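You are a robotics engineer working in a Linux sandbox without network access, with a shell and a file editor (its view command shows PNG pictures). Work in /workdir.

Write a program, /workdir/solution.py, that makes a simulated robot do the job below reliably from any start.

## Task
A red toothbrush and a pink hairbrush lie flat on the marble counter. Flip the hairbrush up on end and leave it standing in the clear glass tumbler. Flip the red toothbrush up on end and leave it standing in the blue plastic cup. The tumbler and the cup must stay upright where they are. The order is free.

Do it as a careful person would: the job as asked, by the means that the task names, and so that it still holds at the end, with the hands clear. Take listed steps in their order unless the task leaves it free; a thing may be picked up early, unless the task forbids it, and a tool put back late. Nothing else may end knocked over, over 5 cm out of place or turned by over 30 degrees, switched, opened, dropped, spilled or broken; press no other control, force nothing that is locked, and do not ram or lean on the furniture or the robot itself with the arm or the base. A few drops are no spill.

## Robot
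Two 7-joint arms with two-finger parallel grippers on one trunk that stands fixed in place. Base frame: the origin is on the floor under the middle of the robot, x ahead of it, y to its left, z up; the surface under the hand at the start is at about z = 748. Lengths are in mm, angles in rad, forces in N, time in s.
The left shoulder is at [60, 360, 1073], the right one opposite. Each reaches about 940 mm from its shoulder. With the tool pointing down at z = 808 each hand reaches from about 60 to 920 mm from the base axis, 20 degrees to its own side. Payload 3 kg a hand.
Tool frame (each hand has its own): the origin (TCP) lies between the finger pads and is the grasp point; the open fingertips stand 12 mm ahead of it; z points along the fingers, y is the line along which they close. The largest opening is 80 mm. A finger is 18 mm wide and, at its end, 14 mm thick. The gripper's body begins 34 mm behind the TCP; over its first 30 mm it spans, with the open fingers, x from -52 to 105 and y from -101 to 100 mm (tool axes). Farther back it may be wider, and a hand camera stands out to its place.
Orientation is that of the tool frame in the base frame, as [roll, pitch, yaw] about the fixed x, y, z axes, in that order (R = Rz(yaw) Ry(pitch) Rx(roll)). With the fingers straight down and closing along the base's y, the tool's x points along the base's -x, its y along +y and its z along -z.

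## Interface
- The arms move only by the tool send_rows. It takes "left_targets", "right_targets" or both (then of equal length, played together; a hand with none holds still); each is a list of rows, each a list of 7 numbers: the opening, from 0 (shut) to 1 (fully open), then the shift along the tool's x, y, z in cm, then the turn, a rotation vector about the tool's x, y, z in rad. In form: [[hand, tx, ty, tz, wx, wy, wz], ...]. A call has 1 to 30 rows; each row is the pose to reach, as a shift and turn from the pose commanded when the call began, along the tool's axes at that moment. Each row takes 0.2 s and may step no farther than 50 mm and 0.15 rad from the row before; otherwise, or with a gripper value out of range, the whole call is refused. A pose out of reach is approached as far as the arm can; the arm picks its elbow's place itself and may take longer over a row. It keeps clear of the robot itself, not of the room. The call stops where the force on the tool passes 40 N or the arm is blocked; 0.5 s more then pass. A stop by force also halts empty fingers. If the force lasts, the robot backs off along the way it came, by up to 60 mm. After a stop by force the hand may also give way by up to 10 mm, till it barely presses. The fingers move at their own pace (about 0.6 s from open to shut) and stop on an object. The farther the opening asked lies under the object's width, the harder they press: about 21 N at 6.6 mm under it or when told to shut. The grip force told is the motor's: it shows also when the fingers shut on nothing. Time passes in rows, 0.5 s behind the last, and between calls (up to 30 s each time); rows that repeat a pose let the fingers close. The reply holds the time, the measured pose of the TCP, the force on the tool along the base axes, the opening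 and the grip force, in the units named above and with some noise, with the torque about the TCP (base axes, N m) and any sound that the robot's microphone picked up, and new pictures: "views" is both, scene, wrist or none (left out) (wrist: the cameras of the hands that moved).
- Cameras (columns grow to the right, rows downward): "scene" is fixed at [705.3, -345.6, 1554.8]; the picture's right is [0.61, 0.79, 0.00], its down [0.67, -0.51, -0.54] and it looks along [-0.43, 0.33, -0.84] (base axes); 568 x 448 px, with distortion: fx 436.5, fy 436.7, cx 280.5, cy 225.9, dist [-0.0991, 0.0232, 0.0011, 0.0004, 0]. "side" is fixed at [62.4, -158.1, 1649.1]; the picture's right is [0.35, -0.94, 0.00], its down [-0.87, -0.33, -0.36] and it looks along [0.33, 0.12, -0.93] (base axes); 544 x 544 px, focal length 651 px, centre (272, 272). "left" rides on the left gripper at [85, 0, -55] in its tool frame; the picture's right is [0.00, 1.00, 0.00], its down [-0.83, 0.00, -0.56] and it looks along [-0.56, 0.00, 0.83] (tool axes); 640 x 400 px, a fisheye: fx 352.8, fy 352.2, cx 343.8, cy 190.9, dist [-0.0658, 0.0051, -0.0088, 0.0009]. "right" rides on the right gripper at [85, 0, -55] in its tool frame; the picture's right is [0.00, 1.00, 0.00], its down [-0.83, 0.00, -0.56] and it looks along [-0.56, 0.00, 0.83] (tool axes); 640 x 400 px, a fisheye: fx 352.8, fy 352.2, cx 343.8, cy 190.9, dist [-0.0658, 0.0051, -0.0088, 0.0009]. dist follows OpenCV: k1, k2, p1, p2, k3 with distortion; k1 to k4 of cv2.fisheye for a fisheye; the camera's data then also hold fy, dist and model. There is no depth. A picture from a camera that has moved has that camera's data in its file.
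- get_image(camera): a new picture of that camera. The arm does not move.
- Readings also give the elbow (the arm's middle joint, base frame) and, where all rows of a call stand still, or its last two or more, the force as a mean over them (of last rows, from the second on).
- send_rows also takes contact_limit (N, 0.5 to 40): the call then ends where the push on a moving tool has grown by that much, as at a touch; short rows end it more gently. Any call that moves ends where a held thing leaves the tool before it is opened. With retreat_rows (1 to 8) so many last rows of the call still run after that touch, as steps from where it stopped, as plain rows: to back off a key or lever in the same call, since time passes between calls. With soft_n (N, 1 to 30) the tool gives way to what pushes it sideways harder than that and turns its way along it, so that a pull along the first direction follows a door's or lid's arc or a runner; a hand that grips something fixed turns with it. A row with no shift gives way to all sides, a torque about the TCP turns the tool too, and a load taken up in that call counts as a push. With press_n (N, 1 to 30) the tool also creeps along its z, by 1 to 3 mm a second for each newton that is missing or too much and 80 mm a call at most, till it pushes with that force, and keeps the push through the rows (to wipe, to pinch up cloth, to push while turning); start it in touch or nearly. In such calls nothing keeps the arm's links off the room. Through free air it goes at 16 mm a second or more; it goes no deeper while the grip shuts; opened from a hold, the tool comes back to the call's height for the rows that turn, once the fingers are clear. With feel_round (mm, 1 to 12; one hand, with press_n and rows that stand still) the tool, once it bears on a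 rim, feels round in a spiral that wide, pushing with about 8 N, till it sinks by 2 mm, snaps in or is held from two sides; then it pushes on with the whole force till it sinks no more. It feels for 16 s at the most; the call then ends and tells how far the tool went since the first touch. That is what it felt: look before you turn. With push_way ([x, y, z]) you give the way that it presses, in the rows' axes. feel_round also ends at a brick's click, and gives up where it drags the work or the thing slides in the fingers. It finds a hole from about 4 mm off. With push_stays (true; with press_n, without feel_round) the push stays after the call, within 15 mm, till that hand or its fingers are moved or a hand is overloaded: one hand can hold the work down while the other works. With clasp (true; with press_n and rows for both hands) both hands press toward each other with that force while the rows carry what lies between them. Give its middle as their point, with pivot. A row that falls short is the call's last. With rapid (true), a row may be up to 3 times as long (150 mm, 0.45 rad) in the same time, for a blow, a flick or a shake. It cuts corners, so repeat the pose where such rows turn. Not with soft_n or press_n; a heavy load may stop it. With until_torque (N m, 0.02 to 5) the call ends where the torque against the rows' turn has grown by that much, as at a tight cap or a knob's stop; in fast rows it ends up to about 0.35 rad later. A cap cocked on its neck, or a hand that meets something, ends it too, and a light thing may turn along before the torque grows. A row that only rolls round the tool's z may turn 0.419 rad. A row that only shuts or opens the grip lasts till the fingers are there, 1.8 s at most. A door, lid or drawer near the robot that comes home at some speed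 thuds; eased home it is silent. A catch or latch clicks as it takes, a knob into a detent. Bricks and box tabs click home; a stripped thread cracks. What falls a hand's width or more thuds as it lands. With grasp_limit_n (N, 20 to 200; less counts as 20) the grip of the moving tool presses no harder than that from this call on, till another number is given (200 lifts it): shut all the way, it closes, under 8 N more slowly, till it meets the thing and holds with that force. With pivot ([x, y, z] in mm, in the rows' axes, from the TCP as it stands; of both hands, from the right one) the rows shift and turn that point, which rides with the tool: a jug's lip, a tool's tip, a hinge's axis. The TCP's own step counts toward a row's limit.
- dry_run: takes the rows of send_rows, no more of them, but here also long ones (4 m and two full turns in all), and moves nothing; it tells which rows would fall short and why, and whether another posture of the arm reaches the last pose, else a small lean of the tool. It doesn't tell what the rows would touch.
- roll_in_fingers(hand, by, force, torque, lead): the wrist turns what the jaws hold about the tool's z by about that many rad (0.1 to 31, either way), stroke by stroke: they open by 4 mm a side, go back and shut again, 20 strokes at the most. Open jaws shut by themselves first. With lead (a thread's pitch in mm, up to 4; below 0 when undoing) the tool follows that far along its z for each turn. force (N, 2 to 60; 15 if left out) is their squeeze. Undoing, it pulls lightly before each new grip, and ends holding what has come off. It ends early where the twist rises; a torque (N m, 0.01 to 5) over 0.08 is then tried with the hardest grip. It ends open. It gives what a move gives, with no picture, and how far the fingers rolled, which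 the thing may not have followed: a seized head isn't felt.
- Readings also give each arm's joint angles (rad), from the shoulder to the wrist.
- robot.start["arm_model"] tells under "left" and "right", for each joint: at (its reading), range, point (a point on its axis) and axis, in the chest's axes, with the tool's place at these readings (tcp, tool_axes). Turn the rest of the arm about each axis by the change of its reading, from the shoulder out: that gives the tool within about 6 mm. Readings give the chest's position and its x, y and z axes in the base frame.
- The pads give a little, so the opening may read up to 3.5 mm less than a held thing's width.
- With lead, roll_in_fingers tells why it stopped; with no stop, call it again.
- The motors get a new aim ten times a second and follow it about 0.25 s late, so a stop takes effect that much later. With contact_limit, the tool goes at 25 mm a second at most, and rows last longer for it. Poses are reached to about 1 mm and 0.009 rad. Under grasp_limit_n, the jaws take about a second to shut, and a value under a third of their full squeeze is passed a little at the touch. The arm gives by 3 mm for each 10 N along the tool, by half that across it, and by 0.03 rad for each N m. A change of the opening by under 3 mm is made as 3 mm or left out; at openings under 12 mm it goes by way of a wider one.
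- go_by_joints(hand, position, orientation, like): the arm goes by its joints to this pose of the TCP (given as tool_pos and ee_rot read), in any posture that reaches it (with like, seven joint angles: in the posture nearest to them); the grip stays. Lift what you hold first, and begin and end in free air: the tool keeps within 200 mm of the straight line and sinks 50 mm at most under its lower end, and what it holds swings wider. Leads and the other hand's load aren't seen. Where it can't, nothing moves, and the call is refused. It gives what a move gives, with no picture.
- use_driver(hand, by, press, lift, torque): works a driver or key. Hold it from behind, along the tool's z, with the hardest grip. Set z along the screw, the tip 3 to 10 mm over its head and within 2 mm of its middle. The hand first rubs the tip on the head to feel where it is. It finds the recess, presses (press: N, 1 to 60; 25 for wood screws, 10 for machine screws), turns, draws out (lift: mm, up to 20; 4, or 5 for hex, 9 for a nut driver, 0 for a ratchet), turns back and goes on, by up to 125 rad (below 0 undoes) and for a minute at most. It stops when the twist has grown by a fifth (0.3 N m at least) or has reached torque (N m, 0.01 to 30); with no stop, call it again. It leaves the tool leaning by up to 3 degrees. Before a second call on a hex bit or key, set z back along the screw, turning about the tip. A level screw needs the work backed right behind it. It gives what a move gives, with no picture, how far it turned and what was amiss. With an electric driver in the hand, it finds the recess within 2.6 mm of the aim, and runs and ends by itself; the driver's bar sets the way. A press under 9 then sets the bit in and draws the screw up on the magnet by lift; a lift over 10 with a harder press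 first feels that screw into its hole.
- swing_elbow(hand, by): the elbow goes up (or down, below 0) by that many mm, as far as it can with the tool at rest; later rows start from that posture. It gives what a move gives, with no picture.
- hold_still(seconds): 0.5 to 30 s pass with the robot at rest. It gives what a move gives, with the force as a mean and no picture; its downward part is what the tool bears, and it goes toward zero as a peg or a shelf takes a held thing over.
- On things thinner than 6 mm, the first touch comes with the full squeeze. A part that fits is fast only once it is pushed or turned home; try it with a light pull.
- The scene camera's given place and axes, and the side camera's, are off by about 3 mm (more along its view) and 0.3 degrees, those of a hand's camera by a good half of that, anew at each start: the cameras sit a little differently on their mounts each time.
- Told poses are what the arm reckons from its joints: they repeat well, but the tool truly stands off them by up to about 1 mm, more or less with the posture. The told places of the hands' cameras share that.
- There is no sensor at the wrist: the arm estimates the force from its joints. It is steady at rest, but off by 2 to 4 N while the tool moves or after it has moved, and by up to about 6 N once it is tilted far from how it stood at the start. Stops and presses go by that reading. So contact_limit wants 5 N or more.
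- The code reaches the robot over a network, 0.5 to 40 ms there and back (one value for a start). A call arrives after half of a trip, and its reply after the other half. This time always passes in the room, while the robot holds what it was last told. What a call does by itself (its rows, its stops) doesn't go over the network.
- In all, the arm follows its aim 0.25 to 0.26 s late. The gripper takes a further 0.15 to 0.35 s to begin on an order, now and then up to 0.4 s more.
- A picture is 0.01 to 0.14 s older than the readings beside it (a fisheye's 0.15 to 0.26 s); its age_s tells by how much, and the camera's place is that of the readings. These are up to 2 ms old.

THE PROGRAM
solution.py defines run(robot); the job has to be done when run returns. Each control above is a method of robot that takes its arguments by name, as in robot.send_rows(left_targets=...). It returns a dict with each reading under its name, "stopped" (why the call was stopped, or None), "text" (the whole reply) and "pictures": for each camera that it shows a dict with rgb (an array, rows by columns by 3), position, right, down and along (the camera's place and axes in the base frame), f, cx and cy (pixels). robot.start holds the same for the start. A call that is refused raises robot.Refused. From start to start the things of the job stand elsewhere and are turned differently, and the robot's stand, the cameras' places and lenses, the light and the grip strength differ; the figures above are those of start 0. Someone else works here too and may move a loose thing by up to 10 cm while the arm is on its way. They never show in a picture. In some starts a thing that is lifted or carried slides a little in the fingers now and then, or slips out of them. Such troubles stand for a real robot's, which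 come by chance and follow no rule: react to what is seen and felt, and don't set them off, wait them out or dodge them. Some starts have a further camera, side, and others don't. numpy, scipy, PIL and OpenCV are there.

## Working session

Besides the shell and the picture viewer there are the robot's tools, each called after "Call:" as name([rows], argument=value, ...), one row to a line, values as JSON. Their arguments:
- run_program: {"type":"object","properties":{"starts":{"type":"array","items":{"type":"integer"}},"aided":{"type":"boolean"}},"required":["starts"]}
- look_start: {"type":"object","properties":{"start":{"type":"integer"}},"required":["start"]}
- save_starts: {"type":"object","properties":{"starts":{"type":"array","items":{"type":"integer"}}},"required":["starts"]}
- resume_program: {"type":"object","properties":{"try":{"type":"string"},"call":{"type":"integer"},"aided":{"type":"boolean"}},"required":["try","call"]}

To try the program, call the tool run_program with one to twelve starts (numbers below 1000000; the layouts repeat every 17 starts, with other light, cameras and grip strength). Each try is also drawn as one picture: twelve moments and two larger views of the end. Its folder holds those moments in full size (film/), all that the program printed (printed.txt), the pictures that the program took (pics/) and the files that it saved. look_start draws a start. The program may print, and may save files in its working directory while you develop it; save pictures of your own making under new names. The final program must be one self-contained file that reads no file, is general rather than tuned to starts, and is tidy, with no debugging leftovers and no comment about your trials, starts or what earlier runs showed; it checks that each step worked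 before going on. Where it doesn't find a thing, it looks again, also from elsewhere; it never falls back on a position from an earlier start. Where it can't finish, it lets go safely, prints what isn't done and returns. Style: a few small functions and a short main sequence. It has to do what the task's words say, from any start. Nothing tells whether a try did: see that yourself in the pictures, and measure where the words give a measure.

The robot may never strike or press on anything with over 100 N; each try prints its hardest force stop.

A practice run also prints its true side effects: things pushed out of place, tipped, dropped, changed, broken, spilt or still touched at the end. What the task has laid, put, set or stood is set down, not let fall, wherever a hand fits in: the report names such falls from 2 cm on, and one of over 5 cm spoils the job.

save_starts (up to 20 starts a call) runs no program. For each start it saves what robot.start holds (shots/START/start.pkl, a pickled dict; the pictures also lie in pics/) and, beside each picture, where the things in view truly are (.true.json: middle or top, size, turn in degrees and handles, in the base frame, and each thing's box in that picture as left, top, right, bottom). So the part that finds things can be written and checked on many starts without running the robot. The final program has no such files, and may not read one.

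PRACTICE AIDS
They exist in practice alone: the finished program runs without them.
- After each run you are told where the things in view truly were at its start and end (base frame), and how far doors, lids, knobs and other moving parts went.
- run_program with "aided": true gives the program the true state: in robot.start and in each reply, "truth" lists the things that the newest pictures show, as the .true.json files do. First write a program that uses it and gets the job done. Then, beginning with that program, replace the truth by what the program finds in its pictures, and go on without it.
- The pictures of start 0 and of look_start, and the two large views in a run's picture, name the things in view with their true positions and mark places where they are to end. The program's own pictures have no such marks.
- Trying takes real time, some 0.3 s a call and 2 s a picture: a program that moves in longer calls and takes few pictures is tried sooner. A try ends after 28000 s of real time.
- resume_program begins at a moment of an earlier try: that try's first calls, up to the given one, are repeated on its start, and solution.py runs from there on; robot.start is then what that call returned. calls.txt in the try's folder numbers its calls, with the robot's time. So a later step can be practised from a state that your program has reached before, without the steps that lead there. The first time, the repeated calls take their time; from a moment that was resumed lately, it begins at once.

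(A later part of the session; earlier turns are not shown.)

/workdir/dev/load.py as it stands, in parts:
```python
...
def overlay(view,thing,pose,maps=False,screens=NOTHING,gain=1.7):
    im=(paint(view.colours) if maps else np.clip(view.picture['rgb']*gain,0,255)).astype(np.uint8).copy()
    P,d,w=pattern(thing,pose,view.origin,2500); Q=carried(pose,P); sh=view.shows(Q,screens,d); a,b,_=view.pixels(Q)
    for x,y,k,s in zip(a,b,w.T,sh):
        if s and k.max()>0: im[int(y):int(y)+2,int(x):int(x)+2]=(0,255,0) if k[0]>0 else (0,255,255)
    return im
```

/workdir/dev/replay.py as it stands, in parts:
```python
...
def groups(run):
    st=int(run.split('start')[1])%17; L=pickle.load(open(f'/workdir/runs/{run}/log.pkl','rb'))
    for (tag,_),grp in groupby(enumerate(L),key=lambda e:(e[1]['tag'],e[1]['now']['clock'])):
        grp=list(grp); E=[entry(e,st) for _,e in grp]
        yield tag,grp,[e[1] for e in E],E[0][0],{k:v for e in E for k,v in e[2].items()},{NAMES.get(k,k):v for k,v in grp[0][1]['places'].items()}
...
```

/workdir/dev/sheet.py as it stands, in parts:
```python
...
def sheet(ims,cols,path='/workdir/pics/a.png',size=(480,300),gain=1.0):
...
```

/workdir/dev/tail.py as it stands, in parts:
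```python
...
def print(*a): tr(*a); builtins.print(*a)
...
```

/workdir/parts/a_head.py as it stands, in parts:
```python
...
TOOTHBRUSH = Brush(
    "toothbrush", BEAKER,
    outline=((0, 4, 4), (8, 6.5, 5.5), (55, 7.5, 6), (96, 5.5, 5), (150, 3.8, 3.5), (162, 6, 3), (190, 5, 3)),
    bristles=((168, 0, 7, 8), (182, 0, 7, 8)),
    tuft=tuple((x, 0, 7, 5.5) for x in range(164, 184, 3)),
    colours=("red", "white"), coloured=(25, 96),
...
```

Call:
run_program(starts=[34,35,36,37,38,39,40,41,42,43,44,45], aided=true)

```text
start 34: the program ran to its end; ended at 170 s after 131 calls; force stops 0; side effects: none; picture: runs/020_start34/film.png
truly, at the start (base frame, mm): hairbrush middle [401.0, 42.0, 768.0], turned -18.0 degrees; tumbler top [442.0, -230.0, 760.0], turned -19.0 degrees; toothbrush middle [323.0, -176.0, 756.0], turned -66.0 degrees; beaker top [551.0, -220.0, 752.0], turned -90.0 degrees; plastic cup middle [551.0, -220.0, 798.0], turned -90.0 degrees; tumbler middle [442.0, -230.0, 794.0], turned -19.0 degrees; blue cloth middle [609.0, -434.0, 749.0], its own corners [[462.0, -579.0, 749.0], [743.0, -581.0, 749.0], [751.0, -298.0, 749.0], [470.0, -295.0, 749.0]], 100% lying open; soap pump bottle pump middle [897.0, -60.0, 906.0], slid to -0.0 (shut 0.0, open 13.0); spray bottle trigger middle [833.0, -517.0, 973.0], turned to -0.0 degrees (shut 0.0, open 20.0); top vanity drawer middle [498.0, -283.0, 653.0], slid to 0.0 (shut 0.0, open 575.0); bar of soap middle [785.0, -200.0, 772.0], turned -81.0 degrees; sponge middle [798.0, -337.0, 764.0]; soap dish middle [785.0, -200.0, 760.0], turned -85.0 degrees; soap pump bottle middle [900.0, -70.0, 816.0], turned -75.0 degrees; lid middle [895.0, -185.0, 949.0], turned -80.0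 degrees; nail brush middle [778.0, -542.0, 765.0], turned -88.0 degrees
truly, at the end (base frame, mm): hairbrush middle [452.0, -257.0, 865.0], turned -70.0 degrees; tumbler top [442.0, -230.0, 760.0], turned -19.0 degrees; toothbrush middle [543.0, -237.0, 838.0], turned -110.0 degrees; beaker top [551.0, -220.0, 752.0], turned -90.0 degrees
truly, parts that move: soap pump bottle pump slides from 0 (shut) to 13 (open) mm: -0 at the start, -0 to -0 on the way, -0 at the end; spray bottle trigger turns from 0 (shut) to 20 (open) degrees: -0 at the start, -0 to -0 on the way, -0 at the end; top vanity drawer slides from 0 (shut) to 575 (open) mm: 0 at the start, 0 to 0 on the way, 0 at the end; second vanity drawer slides from 0 (shut) to 575 (open) mm: 0 at the start, 0 to 0 on the way, 0 at the end; pop-up drain stopper slides from 0 (shut) to 10 (open) mm: -0 at the start, -0 to -0 on the way, -0 at the end; socket switch turns from -7 (shut) to 7 (open) degrees: -7 at the start, -7 to -7 on the way, -7 at the end; third vanity drawer slides from 0 (shut) to 575 (open) mm: 0 at the start, 0 to 0 on the way, 0 at the end
Setback: the hairbrush no longer lies where it did.
Done: the toothbrush stands in the plastic cup.
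Done: the hairbrush stands in the tumbler.

start 35: the program ran to its end; ended at 137 s after 101 calls; force stops 0; side effects: none; picture: runs/020_start35/film.png
truly, at the start (base frame, mm): hairbrush middle [342.0, 251.0, 768.0], turned -90.0 degrees; tumbler top [462.0, 90.0, 760.0], turned 136.0 degrees; toothbrush middle [266.0, 88.0, 756.0], turned -97.0 degrees; beaker top [377.0, -112.0, 752.0], turned -169.0 degrees; lid middle [895.0, -185.0, 949.0], turned -80.0 degrees; bar of soap middle [785.0, -200.0, 772.0], turned -81.0 degrees; soap dish middle [785.0, -200.0, 760.0], turned -85.0 degrees; soap pump bottle pump middle [897.0, -60.0, 906.0], slid to -0.0 (shut 0.0, open 13.0); mouthwash bottle middle [895.0, -185.0, 854.0], turned -80.0 degrees; sponge middle [798.0, -337.0, 764.0]; soap pump bottle middle [900.0, -70.0, 816.0], turned -75.0 degrees; toothbrush middle [875.0, -386.0, 846.0], turned 134.0 degrees; blue cloth middle [609.0, -434.0, 749.0], its own corners [[462.0, -579.0, 749.0], [743.0, -581.0, 749.0], [751.0, -298.0, 749.0], [470.0, -295.0, 749.0]], 100% lying open; plastic cup middle [377.0, -112.0, 798.0], turned -169.0 degrees; tumbler middle [462.0, 90.0, 794.0], turned 136.0 degrees; toothbrush cup middle [890.0, -405.0, 798.0], turned -70.0 degrees
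truly, at the end (base frame, mm): hairbrush middle [490.0, 84.0, 865.0], turned -14.0 degrees; tumbler top [462.0, 90.0, 760.0], turned 137.0 degrees; toothbrush middle [391.0, -124.0, 838.0], turned -41.0 degrees; beaker top [376.0, -112.0, 752.0], turned -168.0 degrees
truly, parts that move: soap pump bottle pump slides from 0 (shut) to 13 (open) mm: -0 at the start, -0 to -0 on the way, -0 at the end; spray bottle trigger turns from 0 (shut) to 20 (open) degrees: -0 at the start, -0 to -0 on the way, -0 at the end; top vanity drawer slides from 0 (shut) to 575 (open) mm: 0 at the start, 0 to 0 on the way, 0 at the end; socket switch turns from -7 (shut) to 7 (open) degrees: -7 at the start, -7 to -7 on the way, -7 at the end; tap lever turns from 0 (shut) to 40 (open) degrees: -0 at the start, -0 to -0 on the way, -0 at the end
Setback: the toothbrush no longer lies where it did.
Done: the toothbrush stands in the plastic cup.
Done: the hairbrush stands in the tumbler.

start 36: the program ran to its end; ended at 284 s after 203 calls; force stops 0; side effects: none; picture: runs/020_start36/film.png
truly, at the start (base frame, mm): hairbrush middle [272.0, 180.0, 768.0], turned -111.0 degrees; tumbler top [474.0, 120.0, 760.0], turned -72.0 degrees; toothbrush middle [309.0, 1.0, 756.0], turned -174.0 degrees; beaker top [402.0, -215.0, 752.0], turned 29.0 degrees; plastic cup middle [402.0, -215.0, 798.0], turned 29.0 degrees; tumbler middle [474.0, 120.0, 794.0], turned -72.0 degrees; bar of soap middle [785.0, -150.0, 772.0], turned -81.0 degrees; blue cloth middle [609.0, -384.0, 749.0], its own corners [[462.0, -529.0, 749.0], [743.0, -531.0, 749.0], [751.0, -248.0, 749.0], [469.0, -245.0, 749.0]], 100% lying open; soap dish middle [785.0, -150.0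, 760.0], turned -85.0 degrees; sponge middle [798.0, -287.0, 764.0]; top vanity drawer middle [498.0, -233.0, 653.0], slid to 0.0 (shut 0.0, open 575.0); toothbrush middle [875.0, -336.0, 846.0], turned 134.0 degrees; mouthwash bottle middle [895.0, -135.0, 854.0], turned -80.0 degrees; soap pump bottle pump middle [897.0, -11.0, 906.0], slid to -0.0 (shut 0.0, open 13.0); toothbrush cup middle [890.0, -355.0, 798.0], turned -70.0 degrees; worn toothbrush middle [907.0, -373.0, 846.0], turned -46.0 degrees
truly, at the end (base frame, mm): hairbrush middle [502.0, 112.0, 865.0], turned -11.0 degrees; tumbler top [474.0, 120.0, 760.0], turned -72.0 degrees; toothbrush middle [385.0, -223.0, 838.0], turned -146.0 degrees; beaker top [402.0, -215.0, 752.0], turned 29.0 degrees; socket switch middle [620.0, -535.0, 1147.0], turned to -7.0 degrees (shut -7.0, open 7.0); plastic cup middle [402.0, -215.0, 798.0], turned 29.0 degrees
truly, parts that move: top vanity drawer slides from 0 (shut) to 575 (open) mm: 0 at the start, 0 to 0 on the way, 0 at the end; soap pump bottle pump slides from 0 (shut) to 13 (open) mm: -0 at the start, -0 to -0 on the way, -0 at the end; socket switch turns from -7 (shut) to 7 (open) degrees: -7 at the start, -7 to -7 on the way, -7 at the end; tap lever turns from 0 (shut) to 40 (open) degrees: -0 at the start, -0 to -0 on the way, -0 at the end; spray bottle trigger turns from 0 (shut) to 20 (open) degrees: -0 at the start, -0 to -0 on the way, -0 at the end; second vanity drawer slides from 0 (shut) to 575 (open) mm: 0 at the start, 0 to 0 on the way, 0 at the end; third vanity drawer slides from 0 (shut) to 575 (open) mm: 0 at the start, 0 to 0 on the way, 0 at the end
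Setback: the toothbrush no longer lies where it did.
Setback: the toothbrush slipped out of the fingers.
Setback: the toothbrush slipped out of the fingers.
Setback: the toothbrush slipped out of the fingers.
Setback: the toothbrush slipped out of the fingers.
Done: the toothbrush stands in the plastic cup.
Done: the hairbrush stands in the tumbler.

start 37: the program ran to its end; ended at 131 s after 103 calls; force stops 0; side effects: none; picture: runs/020_start37/film.png
truly, at the start (base frame, mm): hairbrush middle [323.0, 138.0, 768.0], turned -78.0 degrees; tumbler top [463.0, 116.0, 760.0], turned 129.0 degrees; toothbrush middle [384.0, -161.0, 756.0], turned 26.0 degrees; beaker top [387.0, -355.0, 752.0], turned 45.0 degrees; tumbler middle [463.0, 116.0, 794.0], turned 129.0 degrees; plastic cup middle [387.0, -355.0, 798.0], turned 45.0 degrees; blue cloth middle [659.0, -384.0, 749.0], its own corners [[512.0, -529.0, 749.0], [793.0, -531.0, 749.0], [801.0, -248.0, 749.0], [520.0, -245.0, 749.0]], 100% lying open; spray bottle trigger middle [883.0, -467.0, 973.0], turned to -0.0 degrees (shut 0.0, open 20.0); top vanity drawer middle [548.0, -233.0, 653.0], slid to 0.0 (shut 0.0, open 575.0); sponge middle [848.0, -287.0, 764.0]
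truly, at the end (base frame, mm): hairbrush middle [454.0, 88.0, 865.0], turned -112.0 degrees; tumbler top [463.0, 116.0, 760.0], turned 130.0 degrees; toothbrush middle [382.0, -373.0, 838.0], turned -102.0 degrees; beaker top [387.0, -355.0, 752.0], turned 45.0 degrees; plastic cup middle [387.0, -355.0, 798.0], turned 45.0 degrees
truly, parts that move: spray bottle trigger turns from 0 (shut) to 20 (open) degrees: -0 at the start, -0 to -0 on the way, -0 at the end; top vanity drawer slides from 0 (shut) to 575 (open) mm: 0 at the start, 0 to 0 on the way, 0 at the end; socket switch turns from -7 (shut) to 7 (open) degrees: -7 at the start, -7 to -7 on the way, -7 at the end; second vanity drawer slides from 0 (shut) to 575 (open) mm: 0 at the start, 0 to 0 on the way, 0 at the end; third vanity drawer slides from 0 (shut) to 575 (open) mm: 0 at the start, 0 to 0 on the way, 0 at the end; soap pump bottle pump slides from 0 (shut) to 13 (open) mm: -0 at the start, -0 to -0 on the way, -0 at the end
Done: the toothbrush stands in the plastic cup.
Done: the hairbrush stands in the tumbler.

start 38: the program ran to its end; ended at 109 s after 85 calls; force stops 0; side effects: none; picture: runs/020_start38/film.png
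truly, at the start (base frame, mm): hairbrush middle [335.0, 391.0, 768.0], turned 84.0 degrees; tumbler top [296.0, -56.0, 760.0], turned 38.0 degrees; toothbrush middle [334.0, -291.0, 756.0], turned 165.0 degrees; beaker top [434.0, -102.0, 752.0], turned 39.0 degrees; plastic cup middle [434.0, -102.0, 798.0], turned 39.0 degrees; tumbler middle [296.0, -56.0, 794.0], turned 38.0 degrees; blue cloth middle [609.0, -384.0, 749.0], its own corners [[462.0, -529.0, 749.0], [743.0, -531.0, 749.0], [751.0, -248.0, 749.0], [469.0, -245.0, 749.0]], 100% lying open; bar of soap middle [785.0, -150.0, 772.0], turned -81.0 degrees; soap pump bottle pump middle [897.0, -11.0, 906.0], slid to -0.0 (shut 0.0, open 13.0); lid middle [895.0, -135.0, 949.0], turned -80.0 degrees; soap dish middle [785.0, -150.0, 760.0], turned -85.0 degrees; spray bottle trigger middle [833.0, -467.0, 973.0], turned to -0.0 degrees (shut 0.0, open 20.0); sponge middle [798.0, -287.0, 764.0]
truly, at the end (base frame, mm): hairbrush middle [324.0, -54.0, 866.0], turned 10.0 degrees; tumbler top [295.0, -57.0, 760.0], turned 38.0 degrees; toothbrush middle [423.0, -116.0, 838.0], turned -125.0 degrees; beaker top [434.0, -102.0, 752.0], turned 39.0 degrees
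truly, parts that move: soap pump bottle pump slides from 0 (shut) to 13 (open) mm: -0 at the start, -0 to -0 on the way, -0 at the end; spray bottle trigger turns from 0 (shut) to 20 (open) degrees: -0 at the start, -0 to -0 on the way, -0 at the end; socket switch turns from -7 (shut) to 7 (open) degrees: -7 at the start, -7 to -7 on the way, -7 at the end; pop-up drain stopper slides from 0 (shut) to 10 (open) mm: -0 at the start, -0 to -0 on the way, -0 at the end; towel ring turns from 0 (shut) to 100 (open) degrees: 0 at the start, 0 to 0 on the way, 0 at the end
Done: the toothbrush stands in the plastic cup.
Done: the hairbrush stands in the tumbler.

start 39: the program ran to its end; ended at 105 s after 81 calls; force stops 0; side effects: none; picture: runs/020_start39/film.png
truly, at the start (base frame, mm): hairbrush middle [434.0, 494.0, 768.0], turned 99.0 degrees; tumbler top [273.0, 0.0, 760.0], turned -13.0 degrees; toothbrush middle [358.0, -212.0, 756.0], turned -63.0 degrees; beaker top [391.0, -53.0, 752.0], turned -17.0 degrees; lid middle [895.0, -185.0, 949.0], turned -80.0 degrees; soap pump bottle pump middle [897.0, -61.0, 906.0], slid to -0.0 (shut 0.0, open 13.0); bar of soap middle [785.0, -200.0, 772.0], turned -81.0 degrees; mouthwash bottle middle [895.0, -185.0, 854.0], turned -80.0 degrees; soap dish middle [785.0, -200.0, 760.0], turned -85.0 degrees; soap pump bottle middle [900.0, -70.0, 816.0], turned -75.0 degrees; sponge middle [798.0, -337.0, 764.0]; plastic cup middle [391.0, -53.0, 798.0], turned -17.0 degrees; toothbrush middle [875.0, -386.0, 846.0], turned 134.0 degrees; spray bottle trigger middle [833.0, -517.0, 973.0], turned to -0.0 degrees (shut 0.0, open 20.0); tap lever middle [848.0, 497.0, 844.0], turned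 to -0.0 degrees (shut 0.0, open 40.0); blue cloth middle [609.0, -434.0, 749.0], its own corners [[462.0, -579.0, 749.0], [743.0, -581.0, 749.0], [751.0, -298.0, 749.0], [469.0, -295.0, 749.0]], 100% lying open
truly, at the end (base frame, mm): hairbrush middle [300.0, 10.0, 865.0], turned 18.0 degrees; tumbler top [273.0, 0.0, 760.0], turned -13.0 degrees; toothbrush middle [404.0, -66.0, 838.0], turned -43.0 degrees; beaker top [391.0, -53.0, 752.0], turned -17.0 degrees
truly, parts that move: soap pump bottle pump slides from 0 (shut) to 13 (open) mm: -0 at the start, -0 to -0 on the way, -0 at the end; spray bottle trigger turns from 0 (shut) to 20 (open) degrees: -0 at the start, -0 to -0 on the way, -0 at the end; tap lever turns from 0 (shut) to 40 (open) degrees: -0 at the start, -0 to -0 on the way, -0 at the end; top vanity drawer slides from 0 (shut) to 575 (open) mm: 0 at the start, 0 to 0 on the way, 0 at the end; second vanity drawer slides from 0 (shut) to 575 (open) mm: 0 at the start, 0 to 0 on the way, 0 at the end; third vanity drawer slides from 0 (shut) to 575 (open) mm: 0 at the start, 0 to 0 on the way, 0 at the end; socket switch turns from -7 (shut) to 7 (open) degrees: -7 at the start, -7 to -7 on the way, -7 at the end; towel ring turns from 0 (shut) to 100 (open) degrees: 0 at the start, 0 to 0 on the way, 0 at the end
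Done: the toothbrush stands in the plastic cup.
Done: the hairbrush stands in the tumbler.

start 40: the program ran to its end; ended at 107 s after 83 calls; force stops 0; side effects: none; picture: runs/020_start40/film.png
truly, at the start (base frame, mm): hairbrush middle [358.0, 277.0, 768.0], turned -52.0 degrees; tumbler top [287.0, -151.0, 760.0], turned -150.0 degrees; toothbrush middle [396.0, -167.0, 756.0], turned -100.0 degrees; beaker top [404.0, -393.0, 752.0], turned -177.0 degrees; plastic cup middle [404.0, -393.0, 798.0], turned -177.0 degrees; soap pump bottle pump middle [897.0, -11.0, 906.0], slid to -0.0 (shut 0.0, open 13.0); socket switch middle [620.0, -535.0, 1147.0], turned to -7.0 degrees (shut -7.0, open 7.0); soap pump bottle middle [900.0, -20.0, 816.0], turned -75.0 degrees; lid middle [895.0, -135.0, 949.0], turned -80.0 degrees; tumbler middle [287.0, -151.0, 794.0], turned -150.0 degrees; bar of soap middle [785.0, -150.0, 772.0], turned -81.0 degrees; soap dish middle [785.0, -150.0, 760.0], turned -85.0 degrees; blue cloth middle [609.0, -384.0, 749.0], its own corners [[462.0, -529.0, 749.0], [743.0, -531.0, 749.0], [751.0, -248.0, 749.0], [469.0, -245.0, 749.0]], 100% lying open; mouthwash bottle middle [895.0, -135.0, 854.0], turned -80.0 degrees
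truly, at the end (base frame, mm): hairbrush middle [288.0, -180.0, 865.0], turned -85.0 degrees; tumbler top [287.0, -151.0, 760.0], turned -150.0 degrees; toothbrush middle [393.0, -407.0, 838.0], turned -122.0 degrees; beaker top [404.0, -393.0, 752.0], turned -177.0 degrees; socket switch middle [620.0, -535.0, 1147.0], turned to -7.0 degrees (shut -7.0, open 7.0); plastic cup middle [404.0, -393.0, 798.0], turned -177.0 degrees
truly, parts that move: soap pump bottle pump slides from 0 (shut) to 13 (open) mm: -0 at the start, -0 to -0 on the way, -0 at the end; socket switch turns from -7 (shut) to 7 (open) degrees: -7 at the start, -7 to -7 on the way, -7 at the end; spray bottle trigger turns from 0 (shut) to 20 (open) degrees: -0 at the start, -0 to -0 on the way, -0 at the end; pop-up drain stopper slides from 0 (shut) to 10 (open) mm: -0 at the start, -0 to -0 on the way, -0 at the end
Done: the toothbrush stands in the plastic cup.
Done: the hairbrush stands in the tumbler.

start 41: the program ran to its end; ended at 152 s after 115 calls; force stops 0; side effects: none; picture: runs/020_start41/film.png
truly, at the start (base frame, mm): hairbrush middle [425.0, 393.0, 768.0], turned -141.0 degrees; tumbler top [458.0, -112.0, 760.0], turned 21.0 degrees; toothbrush middle [304.0, -292.0, 756.0], turned -76.0 degrees; beaker top [513.0, 0.0, 752.0], turned -22.0 degrees; tumbler middle [458.0, -112.0, 794.0], turned 21.0 degrees; plastic cup middle [513.0, 0.0, 798.0], turned -22.0 degrees; blue cloth middle [659.0, -384.0, 749.0], its own corners [[512.0, -529.0, 749.0], [793.0, -531.0, 749.0], [801.0, -248.0, 749.0], [519.0, -245.0, 749.0]], 100% lying open; top vanity drawer middle [548.0, -233.0, 653.0], slid to 0.0 (shut 0.0, open 575.0); bar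 of soap middle [835.0, -150.0, 772.0], turned -81.0 degrees; soap dish middle [835.0, -150.0, 760.0], turned -85.0 degrees; lid middle [945.0, -135.0, 949.0], turned -80.0 degrees; sponge middle [848.0, -287.0, 764.0]
truly, at the end (base frame, mm): hairbrush middle [462.0, -141.0, 865.0], turned -82.0 degrees; tumbler top [458.0, -112.0, 760.0], turned 22.0 degrees; toothbrush middle [530.0, -7.0, 838.0], turned -20.0 degrees; beaker top [512.0, 0.0, 752.0], turned -22.0 degrees
truly, parts that move: top vanity drawer slides from 0 (shut) to 575 (open) mm: 0 at the start, 0 to 0 on the way, 0 at the end; spray bottle trigger turns from 0 (shut) to 20 (open) degrees: -0 at the start, -0 to -0 on the way, -0 at the end; towel ring turns from 0 (shut) to 100 (open) degrees: 0 at the start, 0 to 0 on the way, 0 at the end; second vanity drawer slides from 0 (shut) to 575 (open) mm: 0 at the start, 0 to 0 on the way, 0 at the end; third vanity drawer slides from 0 (shut) to 575 (open) mm: 0 at the start, 0 to 0 on the way, 0 at the end; soap pump bottle pump slides from 0 (shut) to 13 (open) mm: -0 at the start, -0 to -0 on the way, -0 at the end; socket switch turns from -7 (shut) to 7 (open) degrees: -7 at the start, -7 to -7 on the way, -7 at the end
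Done: the toothbrush stands in the plastic cup.
Done: the hairbrush stands in the tumbler.

start 42: the program ran to its end; ended at 156 s after 115 calls; force stops 0; side effects: none; picture: runs/020_start42/film.png
truly, at the start (base frame, mm): hairbrush middle [294.0, 583.0, 768.0], turned -104.0 degrees; tumbler top [425.0, 282.0, 760.0], turned -25.0 degrees; toothbrush middle [240.0, -190.0, 756.0], turned -87.0 degrees; beaker top [303.0, 165.0, 752.0], turned -159.0 degrees; plastic cup middle [303.0, 165.0, 798.0], turned -159.0 degrees; tumbler middle [425.0, 282.0, 794.0], turned -25.0 degrees; bar of soap middle [785.0, -150.0, 772.0], turned -81.0 degrees; soap pump bottle pump middle [897.0, -10.0, 906.0], slid to -0.0 (shut 0.0, open 13.0); soap dish middle [785.0, -150.0, 760.0], turned -85.0 degrees; top vanity drawer middle [498.0, -233.0, 653.0], slid to 0.0 (shut 0.0, open 575.0)
truly, at the end (base frame, mm): hairbrush middle [417.0, 254.0, 865.0], turned -105.0 degrees; tumbler top [425.0, 282.0, 760.0], turned -25.0 degrees; toothbrush middle [302.0, 183.0, 838.0], turned 87.0 degrees; beaker top [303.0, 165.0, 752.0], turned -159.0 degrees; tumbler middle [425.0, 282.0, 794.0], turned -25.0 degrees
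truly, parts that move: soap pump bottle pump slides from 0 (shut) to 13 (open) mm: -0 at the start, -0 to -0 on the way, -0 at the end; top vanity drawer slides from 0 (shut) to 575 (open) mm: 0 at the start, 0 to 0 on the way, 0 at the end; towel ring turns from 0 (shut) to 100 (open) degrees: 0 at the start, 0 to 0 on the way, 0 at the end; second vanity drawer slides from 0 (shut) to 575 (open) mm: 0 at the start, 0 to 0 on the way, 0 at the end; third vanity drawer slides from 0 (shut) to 575 (open) mm: 0 at the start, 0 to 0 on the way, 0 at the end
Setback: the toothbrush slipped out of the fingers.
Done: the toothbrush stands in the plastic cup.
Done: the hairbrush stands in the tumbler.

start 43: the program ran to its end; ended at 116 s after 88 calls; force stops 0; side effects: none; picture: runs/020_start43/film.png
truly, at the start (base frame, mm): hairbrush middle [336.0, 467.0, 768.0], turned -53.0 degrees; tumbler top [407.0, 118.0, 760.0], turned -132.0 degrees; toothbrush middle [294.0, -202.0, 756.0], turned -11.0 degrees; beaker top [260.0, -97.0, 752.0], turned 99.0 degrees; lid middle [895.0, -135.0, 949.0], turned -80.0 degrees; bar of soap middle [785.0, -150.0, 772.0], turned -81.0 degrees; soap dish middle [785.0, -150.0, 760.0], turned -85.0 degrees; soap pump bottle pump middle [897.0, -10.0, 906.0], slid to -0.0 (shut 0.0, open 13.0); mouthwash bottle middle [895.0, -135.0, 854.0], turned -80.0 degrees; sponge middle [798.0, -287.0, 764.0]; soap pump bottle middle [900.0, -20.0, 816.0], turned -75.0 degrees; toothbrush middle [875.0, -336.0, 846.0], turned 134.0 degrees; tumbler middle [407.0, 118.0, 794.0], turned -132.0 degrees; blue cloth middle [609.0, -384.0, 749.0], its own corners [[462.0, -529.0, 749.0], [743.0, -531.0, 749.0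], [751.0, -248.0, 749.0], [470.0, -245.0, 749.0]], 100% lying open; spray bottle trigger middle [833.0, -467.0, 973.0], turned to -0.0 degrees (shut 0.0, open 20.0); toothbrush cup middle [890.0, -355.0, 798.0], turned -70.0 degrees
truly, at the end (base frame, mm): hairbrush middle [397.0, 91.0, 865.0], turned -109.0 degrees; tumbler top [407.0, 118.0, 760.0], turned -132.0 degrees; toothbrush middle [262.0, -115.0, 838.0], turned -71.0 degrees; beaker top [260.0, -96.0, 752.0], turned 98.0 degrees; socket switch middle [620.0, -535.0, 1147.0], turned to -7.0 degrees (shut -7.0, open 7.0)
truly, parts that move: soap pump bottle pump slides from 0 (shut) to 13 (open) mm: -0 at the start, -0 to -0 on the way, -0 at the end; spray bottle trigger turns from 0 (shut) to 20 (open) degrees: -0 at the start, -0 to -0 on the way, -0 at the end; socket switch turns from -7 (shut) to 7 (open) degrees: -7 at the start, -7 to -7 on the way, -7 at the end; top vanity drawer slides from 0 (shut) to 575 (open) mm: 0 at the start, 0 to 0 on the way, 0 at the end; second vanity drawer slides from 0 (shut) to 575 (open) mm: 0 at the start, 0 to 0 on the way, 0 at the end; third vanity drawer slides from 0 (shut) to 575 (open) mm: 0 at the start, 0 to 0 on the way, 0 at the end; towel ring turns from 0 (shut) to 100 (open) degrees: 0 at the start, 0 to 0 on the way, 0 at the end
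Done: the toothbrush stands in the plastic cup.
Done: the hairbrush stands in the tumbler.

start 44: the program ran to its end; ended at 158 s after 120 calls; force stops 0; side effects: none; picture: runs/020_start44/film.png
truly, at the start (base frame, mm): hairbrush middle [448.0, 256.0, 768.0], turned -142.0 degrees; tumbler top [434.0, 67.0, 760.0], turned -93.0 degrees; toothbrush middle [378.0, -313.0, 756.0], turned -127.0 degrees; beaker top [432.0, -158.0, 752.0], turned -72.0 degrees; tumbler middle [434.0, 67.0, 794.0], turned -93.0 degrees; plastic cup middle [432.0, -158.0, 798.0], turned -72.0 degrees; blue cloth middle [709.0, -484.0, 749.0], its own corners [[562.0, -629.0, 749.0], [843.0, -631.0, 749.0], [851.0, -348.0, 749.0], [569.0, -345.0, 749.0]], 100% lying open; bar of soap middle [885.0, -250.0, 772.0], turned -81.0 degrees; top vanity drawer middle [598.0, -333.0, 653.0], slid to 0.0 (shut 0.0, open 575.0); soap dish middle [885.0, -250.0, 760.0], turned -85.0 degrees; sponge middle [898.0, -387.0, 764.0]; lid middle [995.0, -235.0, 949.0], turned -80.0 degrees; mouthwash bottle middle [995.0, -235.0, 854.0], turned -80.0 degrees; soap pump bottle pump middle [997.0, -111.0, 906.0], slid to -0.0 (shut 0.0, open 13.0); toothbrush middle [975.0, -436.0, 846.0], turned 134.0 degrees; spray bottle trigger middle [933.0, -567.0, 973.0], turned to -0.0 degrees (shut 0.0, open 20.0)
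truly, at the end (base frame, mm): hairbrush middle [406.0, 75.0, 865.0], turned 164.0 degrees; tumbler top [434.0, 67.0, 760.0], turned -93.0 degrees; toothbrush middle [421.0, -144.0, 838.0], turned 128.0 degrees; beaker top [432.0, -158.0, 752.0], turned -72.0 degrees
truly, parts that move: top vanity drawer slides from 0 (shut) to 575 (open) mm: 0 at the start, 0 to 0 on the way, 0 at the end; soap pump bottle pump slides from 0 (shut) to 13 (open) mm: -0 at the start, -0 to -0 on the way, -0 at the end; spray bottle trigger turns from 0 (shut) to 20 (open) degrees: -0 at the start, -0 to -0 on the way, -0 at the end; second vanity drawer slides from 0 (shut) to 575 (open) mm: 0 at the start, 0 to 0 on the way, 0 at the end; third vanity drawer slides from 0 (shut) to 575 (open) mm: 0 at the start, 0 to 0 on the way, 0 at the end
Setback: the toothbrush did not go into the plastic cup.
Done: the toothbrush stands in the plastic cup.
Done: the hairbrush stands in the tumbler.

start 45: the program ran to its end; ended at 298 s after 206 calls; force stops 0; side effects: none; picture: runs/020_start45/film.png
truly, at the start (base frame, mm): hairbrush middle [419.0, 270.0, 768.0], turned 11.0 degrees; tumbler top [257.0, 113.0, 760.0], turned 102.0 degrees; toothbrush middle [353.0, -69.0, 756.0], turned -26.0 degrees; plastic cup middle [357.0, -189.0, 798.0], turned -120.0 degrees; bar of soap middle [785.0, -150.0, 772.0], turned -81.0 degrees; soap dish middle [785.0, -150.0, 760.0], turned -85.0 degrees; blue cloth middle [609.0, -384.0, 749.0], its own corners [[462.0, -529.0, 749.0], [743.0, -531.0, 749.0], [751.0, -248.0, 749.0], [469.0, -245.0, 749.0]], 100% lying open; lid middle [895.0, -135.0, 949.0], turned -80.0 degrees; top vanity drawer middle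 [498.0, -233.0, 653.0], slid to 0.0 (shut 0.0, open 575.0); sponge middle [798.0, -287.0, 764.0]; mouthwash bottle middle [895.0, -135.0, 854.0], turned -80.0 degrees; soap pump bottle pump middle [897.0, -11.0, 906.0], slid to -0.0 (shut 0.0, open 13.0); toothbrush middle [875.0, -336.0, 846.0], turned 134.0 degrees; soap pump bottle middle [900.0, -20.0, 816.0], turned -75.0 degrees; tap lever middle [848.0, 547.0, 844.0], turned to -0.0 degrees (shut 0.0, open 40.0); toothbrush cup middle [890.0, -355.0, 798.0], turned -70.0 degrees
truly, at the end (base frame, mm): hairbrush middle [265.0, 141.0, 865.0], turned 75.0 degrees; tumbler top [257.0, 113.0, 760.0], turned 102.0 degrees; toothbrush middle [336.0, -198.0, 836.0], turned -142.0 degrees; beaker top [357.0, -189.0, 752.0], turned -120.0 degrees
truly, parts that move: top vanity drawer slides from 0 (shut) to 575 (open) mm: 0 at the start, 0 to 0 on the way, 0 at the end; soap pump bottle pump slides from 0 (shut) to 13 (open) mm: -0 at the start, -0 to -0 on the way, -0 at the end; tap lever turns from 0 (shut) to 40 (open) degrees: -0 at the start, -0 to -0 on the way, -0 at the end; pop-up drain stopper slides from 0 (shut) to 10 (open) mm: -0 at the start, -0 to -0 on the way, -0 at the end; second vanity drawer slides from 0 (shut) to 575 (open) mm: 0 at the start, 0 to 0 on the way, 0 at the end; third vanity drawer slides from 0 (shut) to 575 (open) mm: 0 at the start, 0 to 0 on the way, 0 at the end; spray bottle trigger turns from 0 (shut) to 20 (open) degrees: -0 at the start, -0 to -0 on the way, -0 at the end
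Setback: the hairbrush slipped out of the fingers.
Setback: the toothbrush slipped out of the fingers.
Setback: the toothbrush no longer lies where it did.
Setback: the toothbrush no longer lies where it did.
Done: the toothbrush stands in the plastic cup.
Done: the hairbrush stands in the tumbler.
```

```bash
cd /workdir && for s in 44 45; do echo == $s; grep -vE '  survey (plast|tumbl)' runs/020_start$s/trace.txt | cut -c1-165 | grep -v "survey hairb" | head -64; done
```

```text
== 44
   4.3    survey tooth OK n8 m0.82 s1.0 e0.41 [ 436. -239.  753.] [-0.62 -0.78  0.  ]  err [ 1. -2.  0. -3.  1.  0.]
   4.3 SURVEY missing [] cpu 5.2
   4.3 PLAN toothbrush right stand cost 12.9 d 138 tilt -0 side 1 toward -108 cpu 1.7
  16.9  watcher at [-155.  517.  533.] cpu 0.1
  16.9    aim m0.95 s1.0 d2 err [ 2. -3.  0. -1. -1.  0.]
  19.2    aim m0.95 s1.0 d2 err [ 0. -4.  0. -2. -2.  0.]
  23.9  pick None w 7.3
  29.7    insert plast OK n1 m0.82 s0.9 e0.06 [ 433. -156.  748.]  d1 err [1. 2.]
  29.7    held m0.76 s0.5 e0.12 butt [2.4 1.5 2.2] deg [ 0.2  0.8 -0.2] err [  4.   9.   3.  -4. -15.   2.]
  29.7  insert False w 7.6
  30.9 Setback: the toothbrush did not go into the plastic cup.
  40.8  lay_back None w 7.6
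  46.5    let_go tooth OK n9 m0.89 s1.0 e0.53 [ 438. -242.  753.] [-0.62 -0.78  0.  ] d402 err [ 1. -3.  0. -0. -2.  0.]
  53.5    survey tooth OK n2 m0.81 s1.0 e0.40 [ 438. -242.  753.] [-0.63 -0.78  0.  ] d1 err [ 1. -2.  0. -1. -1.  0.]
  53.5 SURVEY missing [] cpu 0.8
  53.5 PLAN toothbrush right stand cost 13.5 d 129 tilt 6 side -1 toward 126 cpu 1.5
  65.4  watcher at [144. 255. 317.] cpu 0.2
  65.4    aim m0.93 s0.8 d4 err [ 1.  1.  0. -1.  2.  0.]
  67.6    aim m0.93 s0.7 d1 err [-0.  1.  0. -0.  1.  0.]
  72.2  pick None w 7.6
  82.8    insert plast OK n1 m0.87 s1.0 e0.32 [ 430. -155.  748.]  d3 err [-2.  3.]
  82.8    held m0.68 s1.0 e0.49 butt [ 0.9 -0.5 -1.9] deg [-0.3  1.4  0.3] err [  3.  -5.  -0. -11.  17.  -2.]
  88.0    insert plast OK n1 m0.87 s1.0 e0.30 [ 431. -154.  748.]  d3 err [-1.  4.]
  88.0    held m0.63 s0.9 e0.39 butt [ 2.6 -0.2 -0. ] deg [-0.3 -0.  -0. ] err [  4.  -4.   2. -11.  16.   1.]
  91.7  insert True w 7.8
  97.2    let_go tooth OK n8 m0.47 s0.4 e0.08 [ 438. -171.  766.] [-0.13  0.49  0.86] d43 err [-5.  1. 16. 15. 38.  4.]
 108.9    survey tooth OK n1 m0.71 s1.0 e0.26 [ 447. -178.  756.] [-0.29  0.4   0.87] d32 err [ 3. -6.  6. -6. 15. -5.]
 108.9 SURVEY missing [] cpu 0.7
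 108.9 PLAN hairbrush right stand cost 7.2 d 168 tilt -0 side 1 toward 162 cpu 3.0
 123.5  watcher at [ -6. 399. 365.] cpu 0.2
 123.5    aim m0.91 s1.0 d4 err [ 0. -2.  0. -1. -1.  0.]
 125.4    aim m0.80 s1.0 d3 err [-1. -5.  0. -3. -2.  0.]
 130.9  pick None w 67.2
 137.0    insert tumbl OK n1 m0.41 s1.0 e0.06 [432.  67. 748.]  d4 err [-2.  0.]
 137.0    held m0.68 s1.0 e0.35 butt [ 0.8 -0.5 -4.6] deg [-2.  -1.2  0.3] err [  1.  -3.   0. -27.  10.  -1.]
 141.9    insert tumbl OK n1 m0.43 s0.9 e0.06 [432.  67. 748.]  d4 err [-2.  0.]
 141.9    held m0.62 s0.9 e0.27 butt [-1.6  0.4  2.1] deg [ 1.4  0.8 -0.1] err [  4.  -5.  -0. -29.  12.  -4.]
 146.1  insert True w 67.2
 151.6    let_go hairb OK n1 m0.65 s1.0 e0.49 [455.  58. 760.] [-0.54  0.18  0.82] d36 err [  0.  -4.   0. -29.  11. -18.]
 157.9    survey tooth OK n1 m0.75 s1.0 e0.27 [ 449. -176.  749.] [-0.29  0.37  0.88] d7 err [ 5. -5. -0. -5. 11. -9.]
 157.9 SURVEY missing [] cpu 2.4
 157.9 Done: the toothbrush stands in the plastic cup.
 157.9 Done: the hairbrush stands in the tumbler.
== 45
   3.9    survey tooth OK n8 m0.75 s1.0 e0.41 [268. -27. 753.] [ 0.89 -0.45  0.  ]  err [ 0.  0.  0. -1. -3.  0.]
   3.9 SURVEY missing [] cpu 5.2
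   3.9 PLAN hairbrush left stand cost 8.2 d 168 tilt -0 side 1 toward 72 cpu 4.9
  26.0  watcher at [ 370. -206.  578.] cpu 0.2
  26.0    aim m0.92 s1.0 d2 err [ 1. -0.  0.  2. -0.  0.]
  28.0    aim m0.90 s1.0 d2 err [ 4.  1.  0.  4. -0.  0.]
  33.6  pick None w 67.2
  33.6    stopped send_rows stopped in row 6 (left hand): the held thing left the tool; the commanded pose is now the measured one
  35.4 Setback: the hairbrush slipped out of the fingers.
  41.6    let_go hairb OK n2 m0.90 s1.0 e0.63 [304. 254. 757.] [0.99 0.15 0.  ] d6 err [ 1.  0.  0.  1. -1.  0.]
  52.1    survey tooth OK n2 m0.76 s1.0 e0.42 [268. -28. 753.] [ 0.89 -0.45  0.  ] d1 err [ 0. -0.  0. -0. -2.  0.]
  52.1 SURVEY missing [] cpu 0.9
  52.1 PLAN hairbrush left stand cost 8.3 d 170 tilt 8 side 1 toward 72 cpu 4.6
  67.8  watcher at [ 200. -338.  365.] cpu 0.2
  67.8    aim m0.92 s1.0 d0 err [ 2. -1.  0.  2. -1.  0.]
  69.9    aim m0.85 s1.0 d1 err [ 2.  0.  0.  2. -2.  0.]
  75.4  pick None w 67.2
  77.7    posture off [ 0.12  0.   -0.12  0.   -0.01  0.    0.  ]
  83.4    insert tumbl OK n1 m0.22 s1.0 e-0.01 [257. 112. 748.]  d1 err [-0. -1.]
  83.4    held m0.61 s0.9 e0.29 butt [-0.4  3.7 -5.9] deg [ 4.3 -1.9 -1. ] err [ -5. -10.   2.  10.  30.   2.]
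  88.8    insert tumbl OK n1 m0.22 s0.9 e-0.01 [256. 113. 748.]  d2 err [-1. -0.]
  88.8    held m0.58 s0.9 e0.24 butt [ 0.4  1.2 -4. ] deg [ 1.7 -1.2 -0.3] err [-5. -4.  2. 10. 27. -0.]
  91.4    stopped send_rows stopped in row 2 (left hand): the force on the tool changed by as much as was asked; the commanded pose now lies on the row's line, as fa
  93.0  insert True w 67.2
  98.9    let_go hairb OK n1 m0.83 s1.0 e0.68 [248.  91. 765.] [0.16 0.52 0.84] d33 err [-4. -1.  5.  6. 22. -9.]
 103.5    survey tooth OK n2 m0.77 s1.0 e0.42 [269. -27. 753.] [ 0.89 -0.45  0.  ] d1 err [ 1.  0.  0.  0. -2.  0.]
 103.5 SURVEY missing [] cpu 0.7
 103.5 PLAN toothbrush left shift cost 5.7 d 56 tilt 6 side 1 toward -27 cpu 1.7
 112.9    aim m0.89 s0.7 d2 err [ 1. -1.  0.  1. -1.  0.]
 115.1    aim m0.58 s0.8 d0 err [ 1. -1.  0.  1. -0.  0.]
 116.2    stopped send_rows stopped in row 5 (left hand): the force on the tool changed by as much as was asked; the commanded pose now lies on the row's line, as fa
 121.0  pick None w 14.1
 125.0  shift None w 14.1
 130.6    let_go tooth OK n2 m0.89 s1.0 e0.46 [309.  13. 753.] [ 0.88 -0.47  0.  ] d3 err [ 1.  0.  0. -0. -3.  0.]
 138.8    survey tooth OK n2 m0.76 s1.0 e0.42 [309.  14. 753.] [ 0.88 -0.47  0.  ] d1 err [ 0.  1.  0. -1. -2.  0.]
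 138.8 SURVEY missing [] cpu 0.7
 138.8 PLAN toothbrush right stand cost 9.6 d 139 tilt 6 side 1 toward -72 cpu 2.7
 153.3  watcher at [267. 454. 444.] cpu 0.2
 153.3    aim m0.72 s1.0 d5 err [ 5.  2.  0.  3. -1.  0.]
 155.5    aim m0.35 s1.0 d5 err [5. 8. 0. 2. 1. 0.]
 160.4  pick None w 8.4
 160.4    stopped send_rows stopped in row 7 (right hand): the held thing left the tool; the commanded pose is now the measured one
 162.1 Setback: the toothbrush slipped out of the fingers.
 167.9    let_go tooth OK n2 m0.70 s1.0 e0.45 [314.   4. 753.] [ 0.86 -0.52  0.  ] d21 err [-4. -4.  0.  8. 14.  0.]
 178.8    survey tooth OK n2 m0.70 s1.0 e0.36 [316.   2. 753.] [ 0.85 -0.53  0.  ] d4 err [-2. -5.  0.  9.  9.  0.]
 178.8 SURVEY missing [] cpu 0.7
 178.8 PLAN toothbrush left stand cost 9.2 d 144 tilt 28 side 1 toward -36 cpu 2.7
 192.8  watcher at [-156. -278.  481.] cpu 0.1
 192.8    aim m0.49 s0.9 d6 err [-6. -2.  0.  6. 14.  0.]
 195.1    aim m0.15 s1.0 d15 err [-13. -15.   0.   5.  14.   0.]
 195.1 Setback: the toothbrush no longer lies where it did.
 200.6    let_go tooth OK n2 m0.67 s1.0 e0.38 [314.   5. 753.] [ 0.85 -0.53  0.  ] d4 err [-4. -2.  0.  7. 13.  0.]
 211.4    survey tooth OK n2 m0.71 s1.0 e0.37 [315.   3. 753.] [ 0.85 -0.53  0.  ] d3 err [-2. -5.  0.  8. 10.  0.]
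 211.4 SURVEY missing [] cpu 0.7
 211.4 PLAN toothbrush right stand cost 9.7 d 144 tilt 28 side 1 toward -90 cpu 2.4
 224.3  watcher at [199. 340. 374.] cpu 0.2
 224.3    aim m0.45 s0.9 d6 err [-5. -2.  0.  8. 16.  0.]
 226.6    aim m0.13 s1.0 d12 err [-10. -13.   0.   7.  14.   0.]
 226.6 Setback: the toothbrush no longer lies where it did.
 232.1    let_go tooth OK n9 m0.52 s1.0 e0.31 [313.   3. 753.] [ 0.86 -0.52  0.  ] d3 err [-4. -5.  0.  8. 13.  0.]
 243.3    survey tooth OK n2 m0.70 s1.0 e0.36 [316.   2. 753.] [ 0.85 -0.53  0.  ] d4 err [-1. -5.  0.  9.  9.  0.]
 243.3 SURVEY missing [] cpu 0.8
 243.3 PLAN toothbrush left stand cost 10.3 d 144 tilt 28 side -1 toward -144 cpu 2.6
 257.1  watcher at [ 156. -278.  480.] cpu 0.2
```

```bash
cd /workdir && export OMP_NUM_THREADS=1 OPENBLAS_NUM_THREADS=1 && grep -vE '  survey (plast|tumbl|hairb)' runs/020_start45/trace.txt | cut -c1-165 | tail -n +65; cat > /tmp/v.py <<'EOF'
__name__='x'
exec(open('/workdir/dev/replay.py').read())
ims=[]
for tag,grp,views,rig,pl,places in groups('020_start45'):
    t=rig.now['clock']
    if tag=='pick' and 150<t<230:
        v=views[0]; print(t,[ {k:x[k] for k in ('centre','size','yaw','tilt','foot_top_z')} for x in grp[0][1]['truth'] if x['name']=='toothbrush' and x['centre'][2]!=846])
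        ims.append((np.clip(v.picture['rgb']*1.5,0,255),'%.0f'%t)); ims.append((overlay(v,TOOTHBRUSH,places[TOOTHBRUSH],maps=True),'%.0f'%t))
sheet(ims[:8],4,'/tmp/a.png',size=(480,300))
EOF
python /tmp/v.py
```

```text
 257.1    aim m0.77 s1.0 d2 err [-3. -7.  0.  9. 11.  0.]
 259.4    aim m0.78 s0.8 d1 err [-4. -6.  0.  8. 12.  0.]
 264.1  pick None w 4.6
 271.8    insert plast OK n1 m0.74 s1.0 e0.16 [ 359. -186.  748.]  d4 err [2. 3.]
 271.8    held m0.73 s1.0 e0.39 butt [ -0.9   1.8 -11.6] deg [ 0.7 -4.8 -0.6] err [  0.   5.  -0.   7. -14.   1.]
 277.4    insert plast OK n1 m0.75 s0.9 e0.15 [ 360. -187.  748.]  d4 err [3. 2.]
 277.4    held m0.56 s0.9 e0.21 butt [ 0.3 -0.8  2.3] deg [-0.3  0.8  0.3] err [  0.   7.  -0.   9. -15.   0.]
 281.4  insert True w 4.4
 287.2    let_go tooth OK n1 m0.71 s0.6 e0.19 [ 385. -179.  759.] [-0.43 -0.25  0.87] d24 err [ 8. -1.  6.  7. -8.  4.]
 297.6    survey tooth OK n8 m0.47 s1.0 e0.18 [ 373. -172.  756.] [-0.38 -0.31  0.87] d14 err [ -4.   6.   4.   5. -13.   3.]
 297.6 SURVEY missing [] cpu 2.3
 297.6 Done: the toothbrush stands in the plastic cup.
 297.6 Done: the hairbrush stands in the tumbler.
153.3 [{'centre': [393.0, -30.0, 756.0], 'size': [190.0, 15.0, 17.0], 'yaw': -27.0, 'tilt': 0, 'foot_top_z': [748.0, 765.0]}]
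155.5 [{'centre': [393.0, -30.0, 756.0], 'size': [190.0, 15.0, 17.0], 'yaw': -27.0, 'tilt': 0, 'foot_top_z': [748.0, 765.0]}]
192.8 [{'centre': [393.0, -50.0, 755.0], 'size': [190.0, 15.0, 17.0], 'yaw': -31.0, 'tilt': 96, 'foot_top_z': [746.0, 764.0]}]
195.1 [{'centre': [393.0, -50.0, 755.0], 'size': [190.0, 15.0, 17.0], 'yaw': -31.0, 'tilt': 96, 'foot_top_z': [746.0, 764.0]}]
224.3 [{'centre': [393.0, -50.0, 755.0], 'size': [190.0, 15.0, 17.0], 'yaw': -31.0, 'tilt': 96, 'foot_top_z': [746.0, 764.0]}]
226.6 [{'centre': [393.0, -50.0, 755.0], 'size': [190.0, 15.0, 17.0], 'yaw': -31.0, 'tilt': 96, 'foot_top_z': [746.0, 764.0]}]
```

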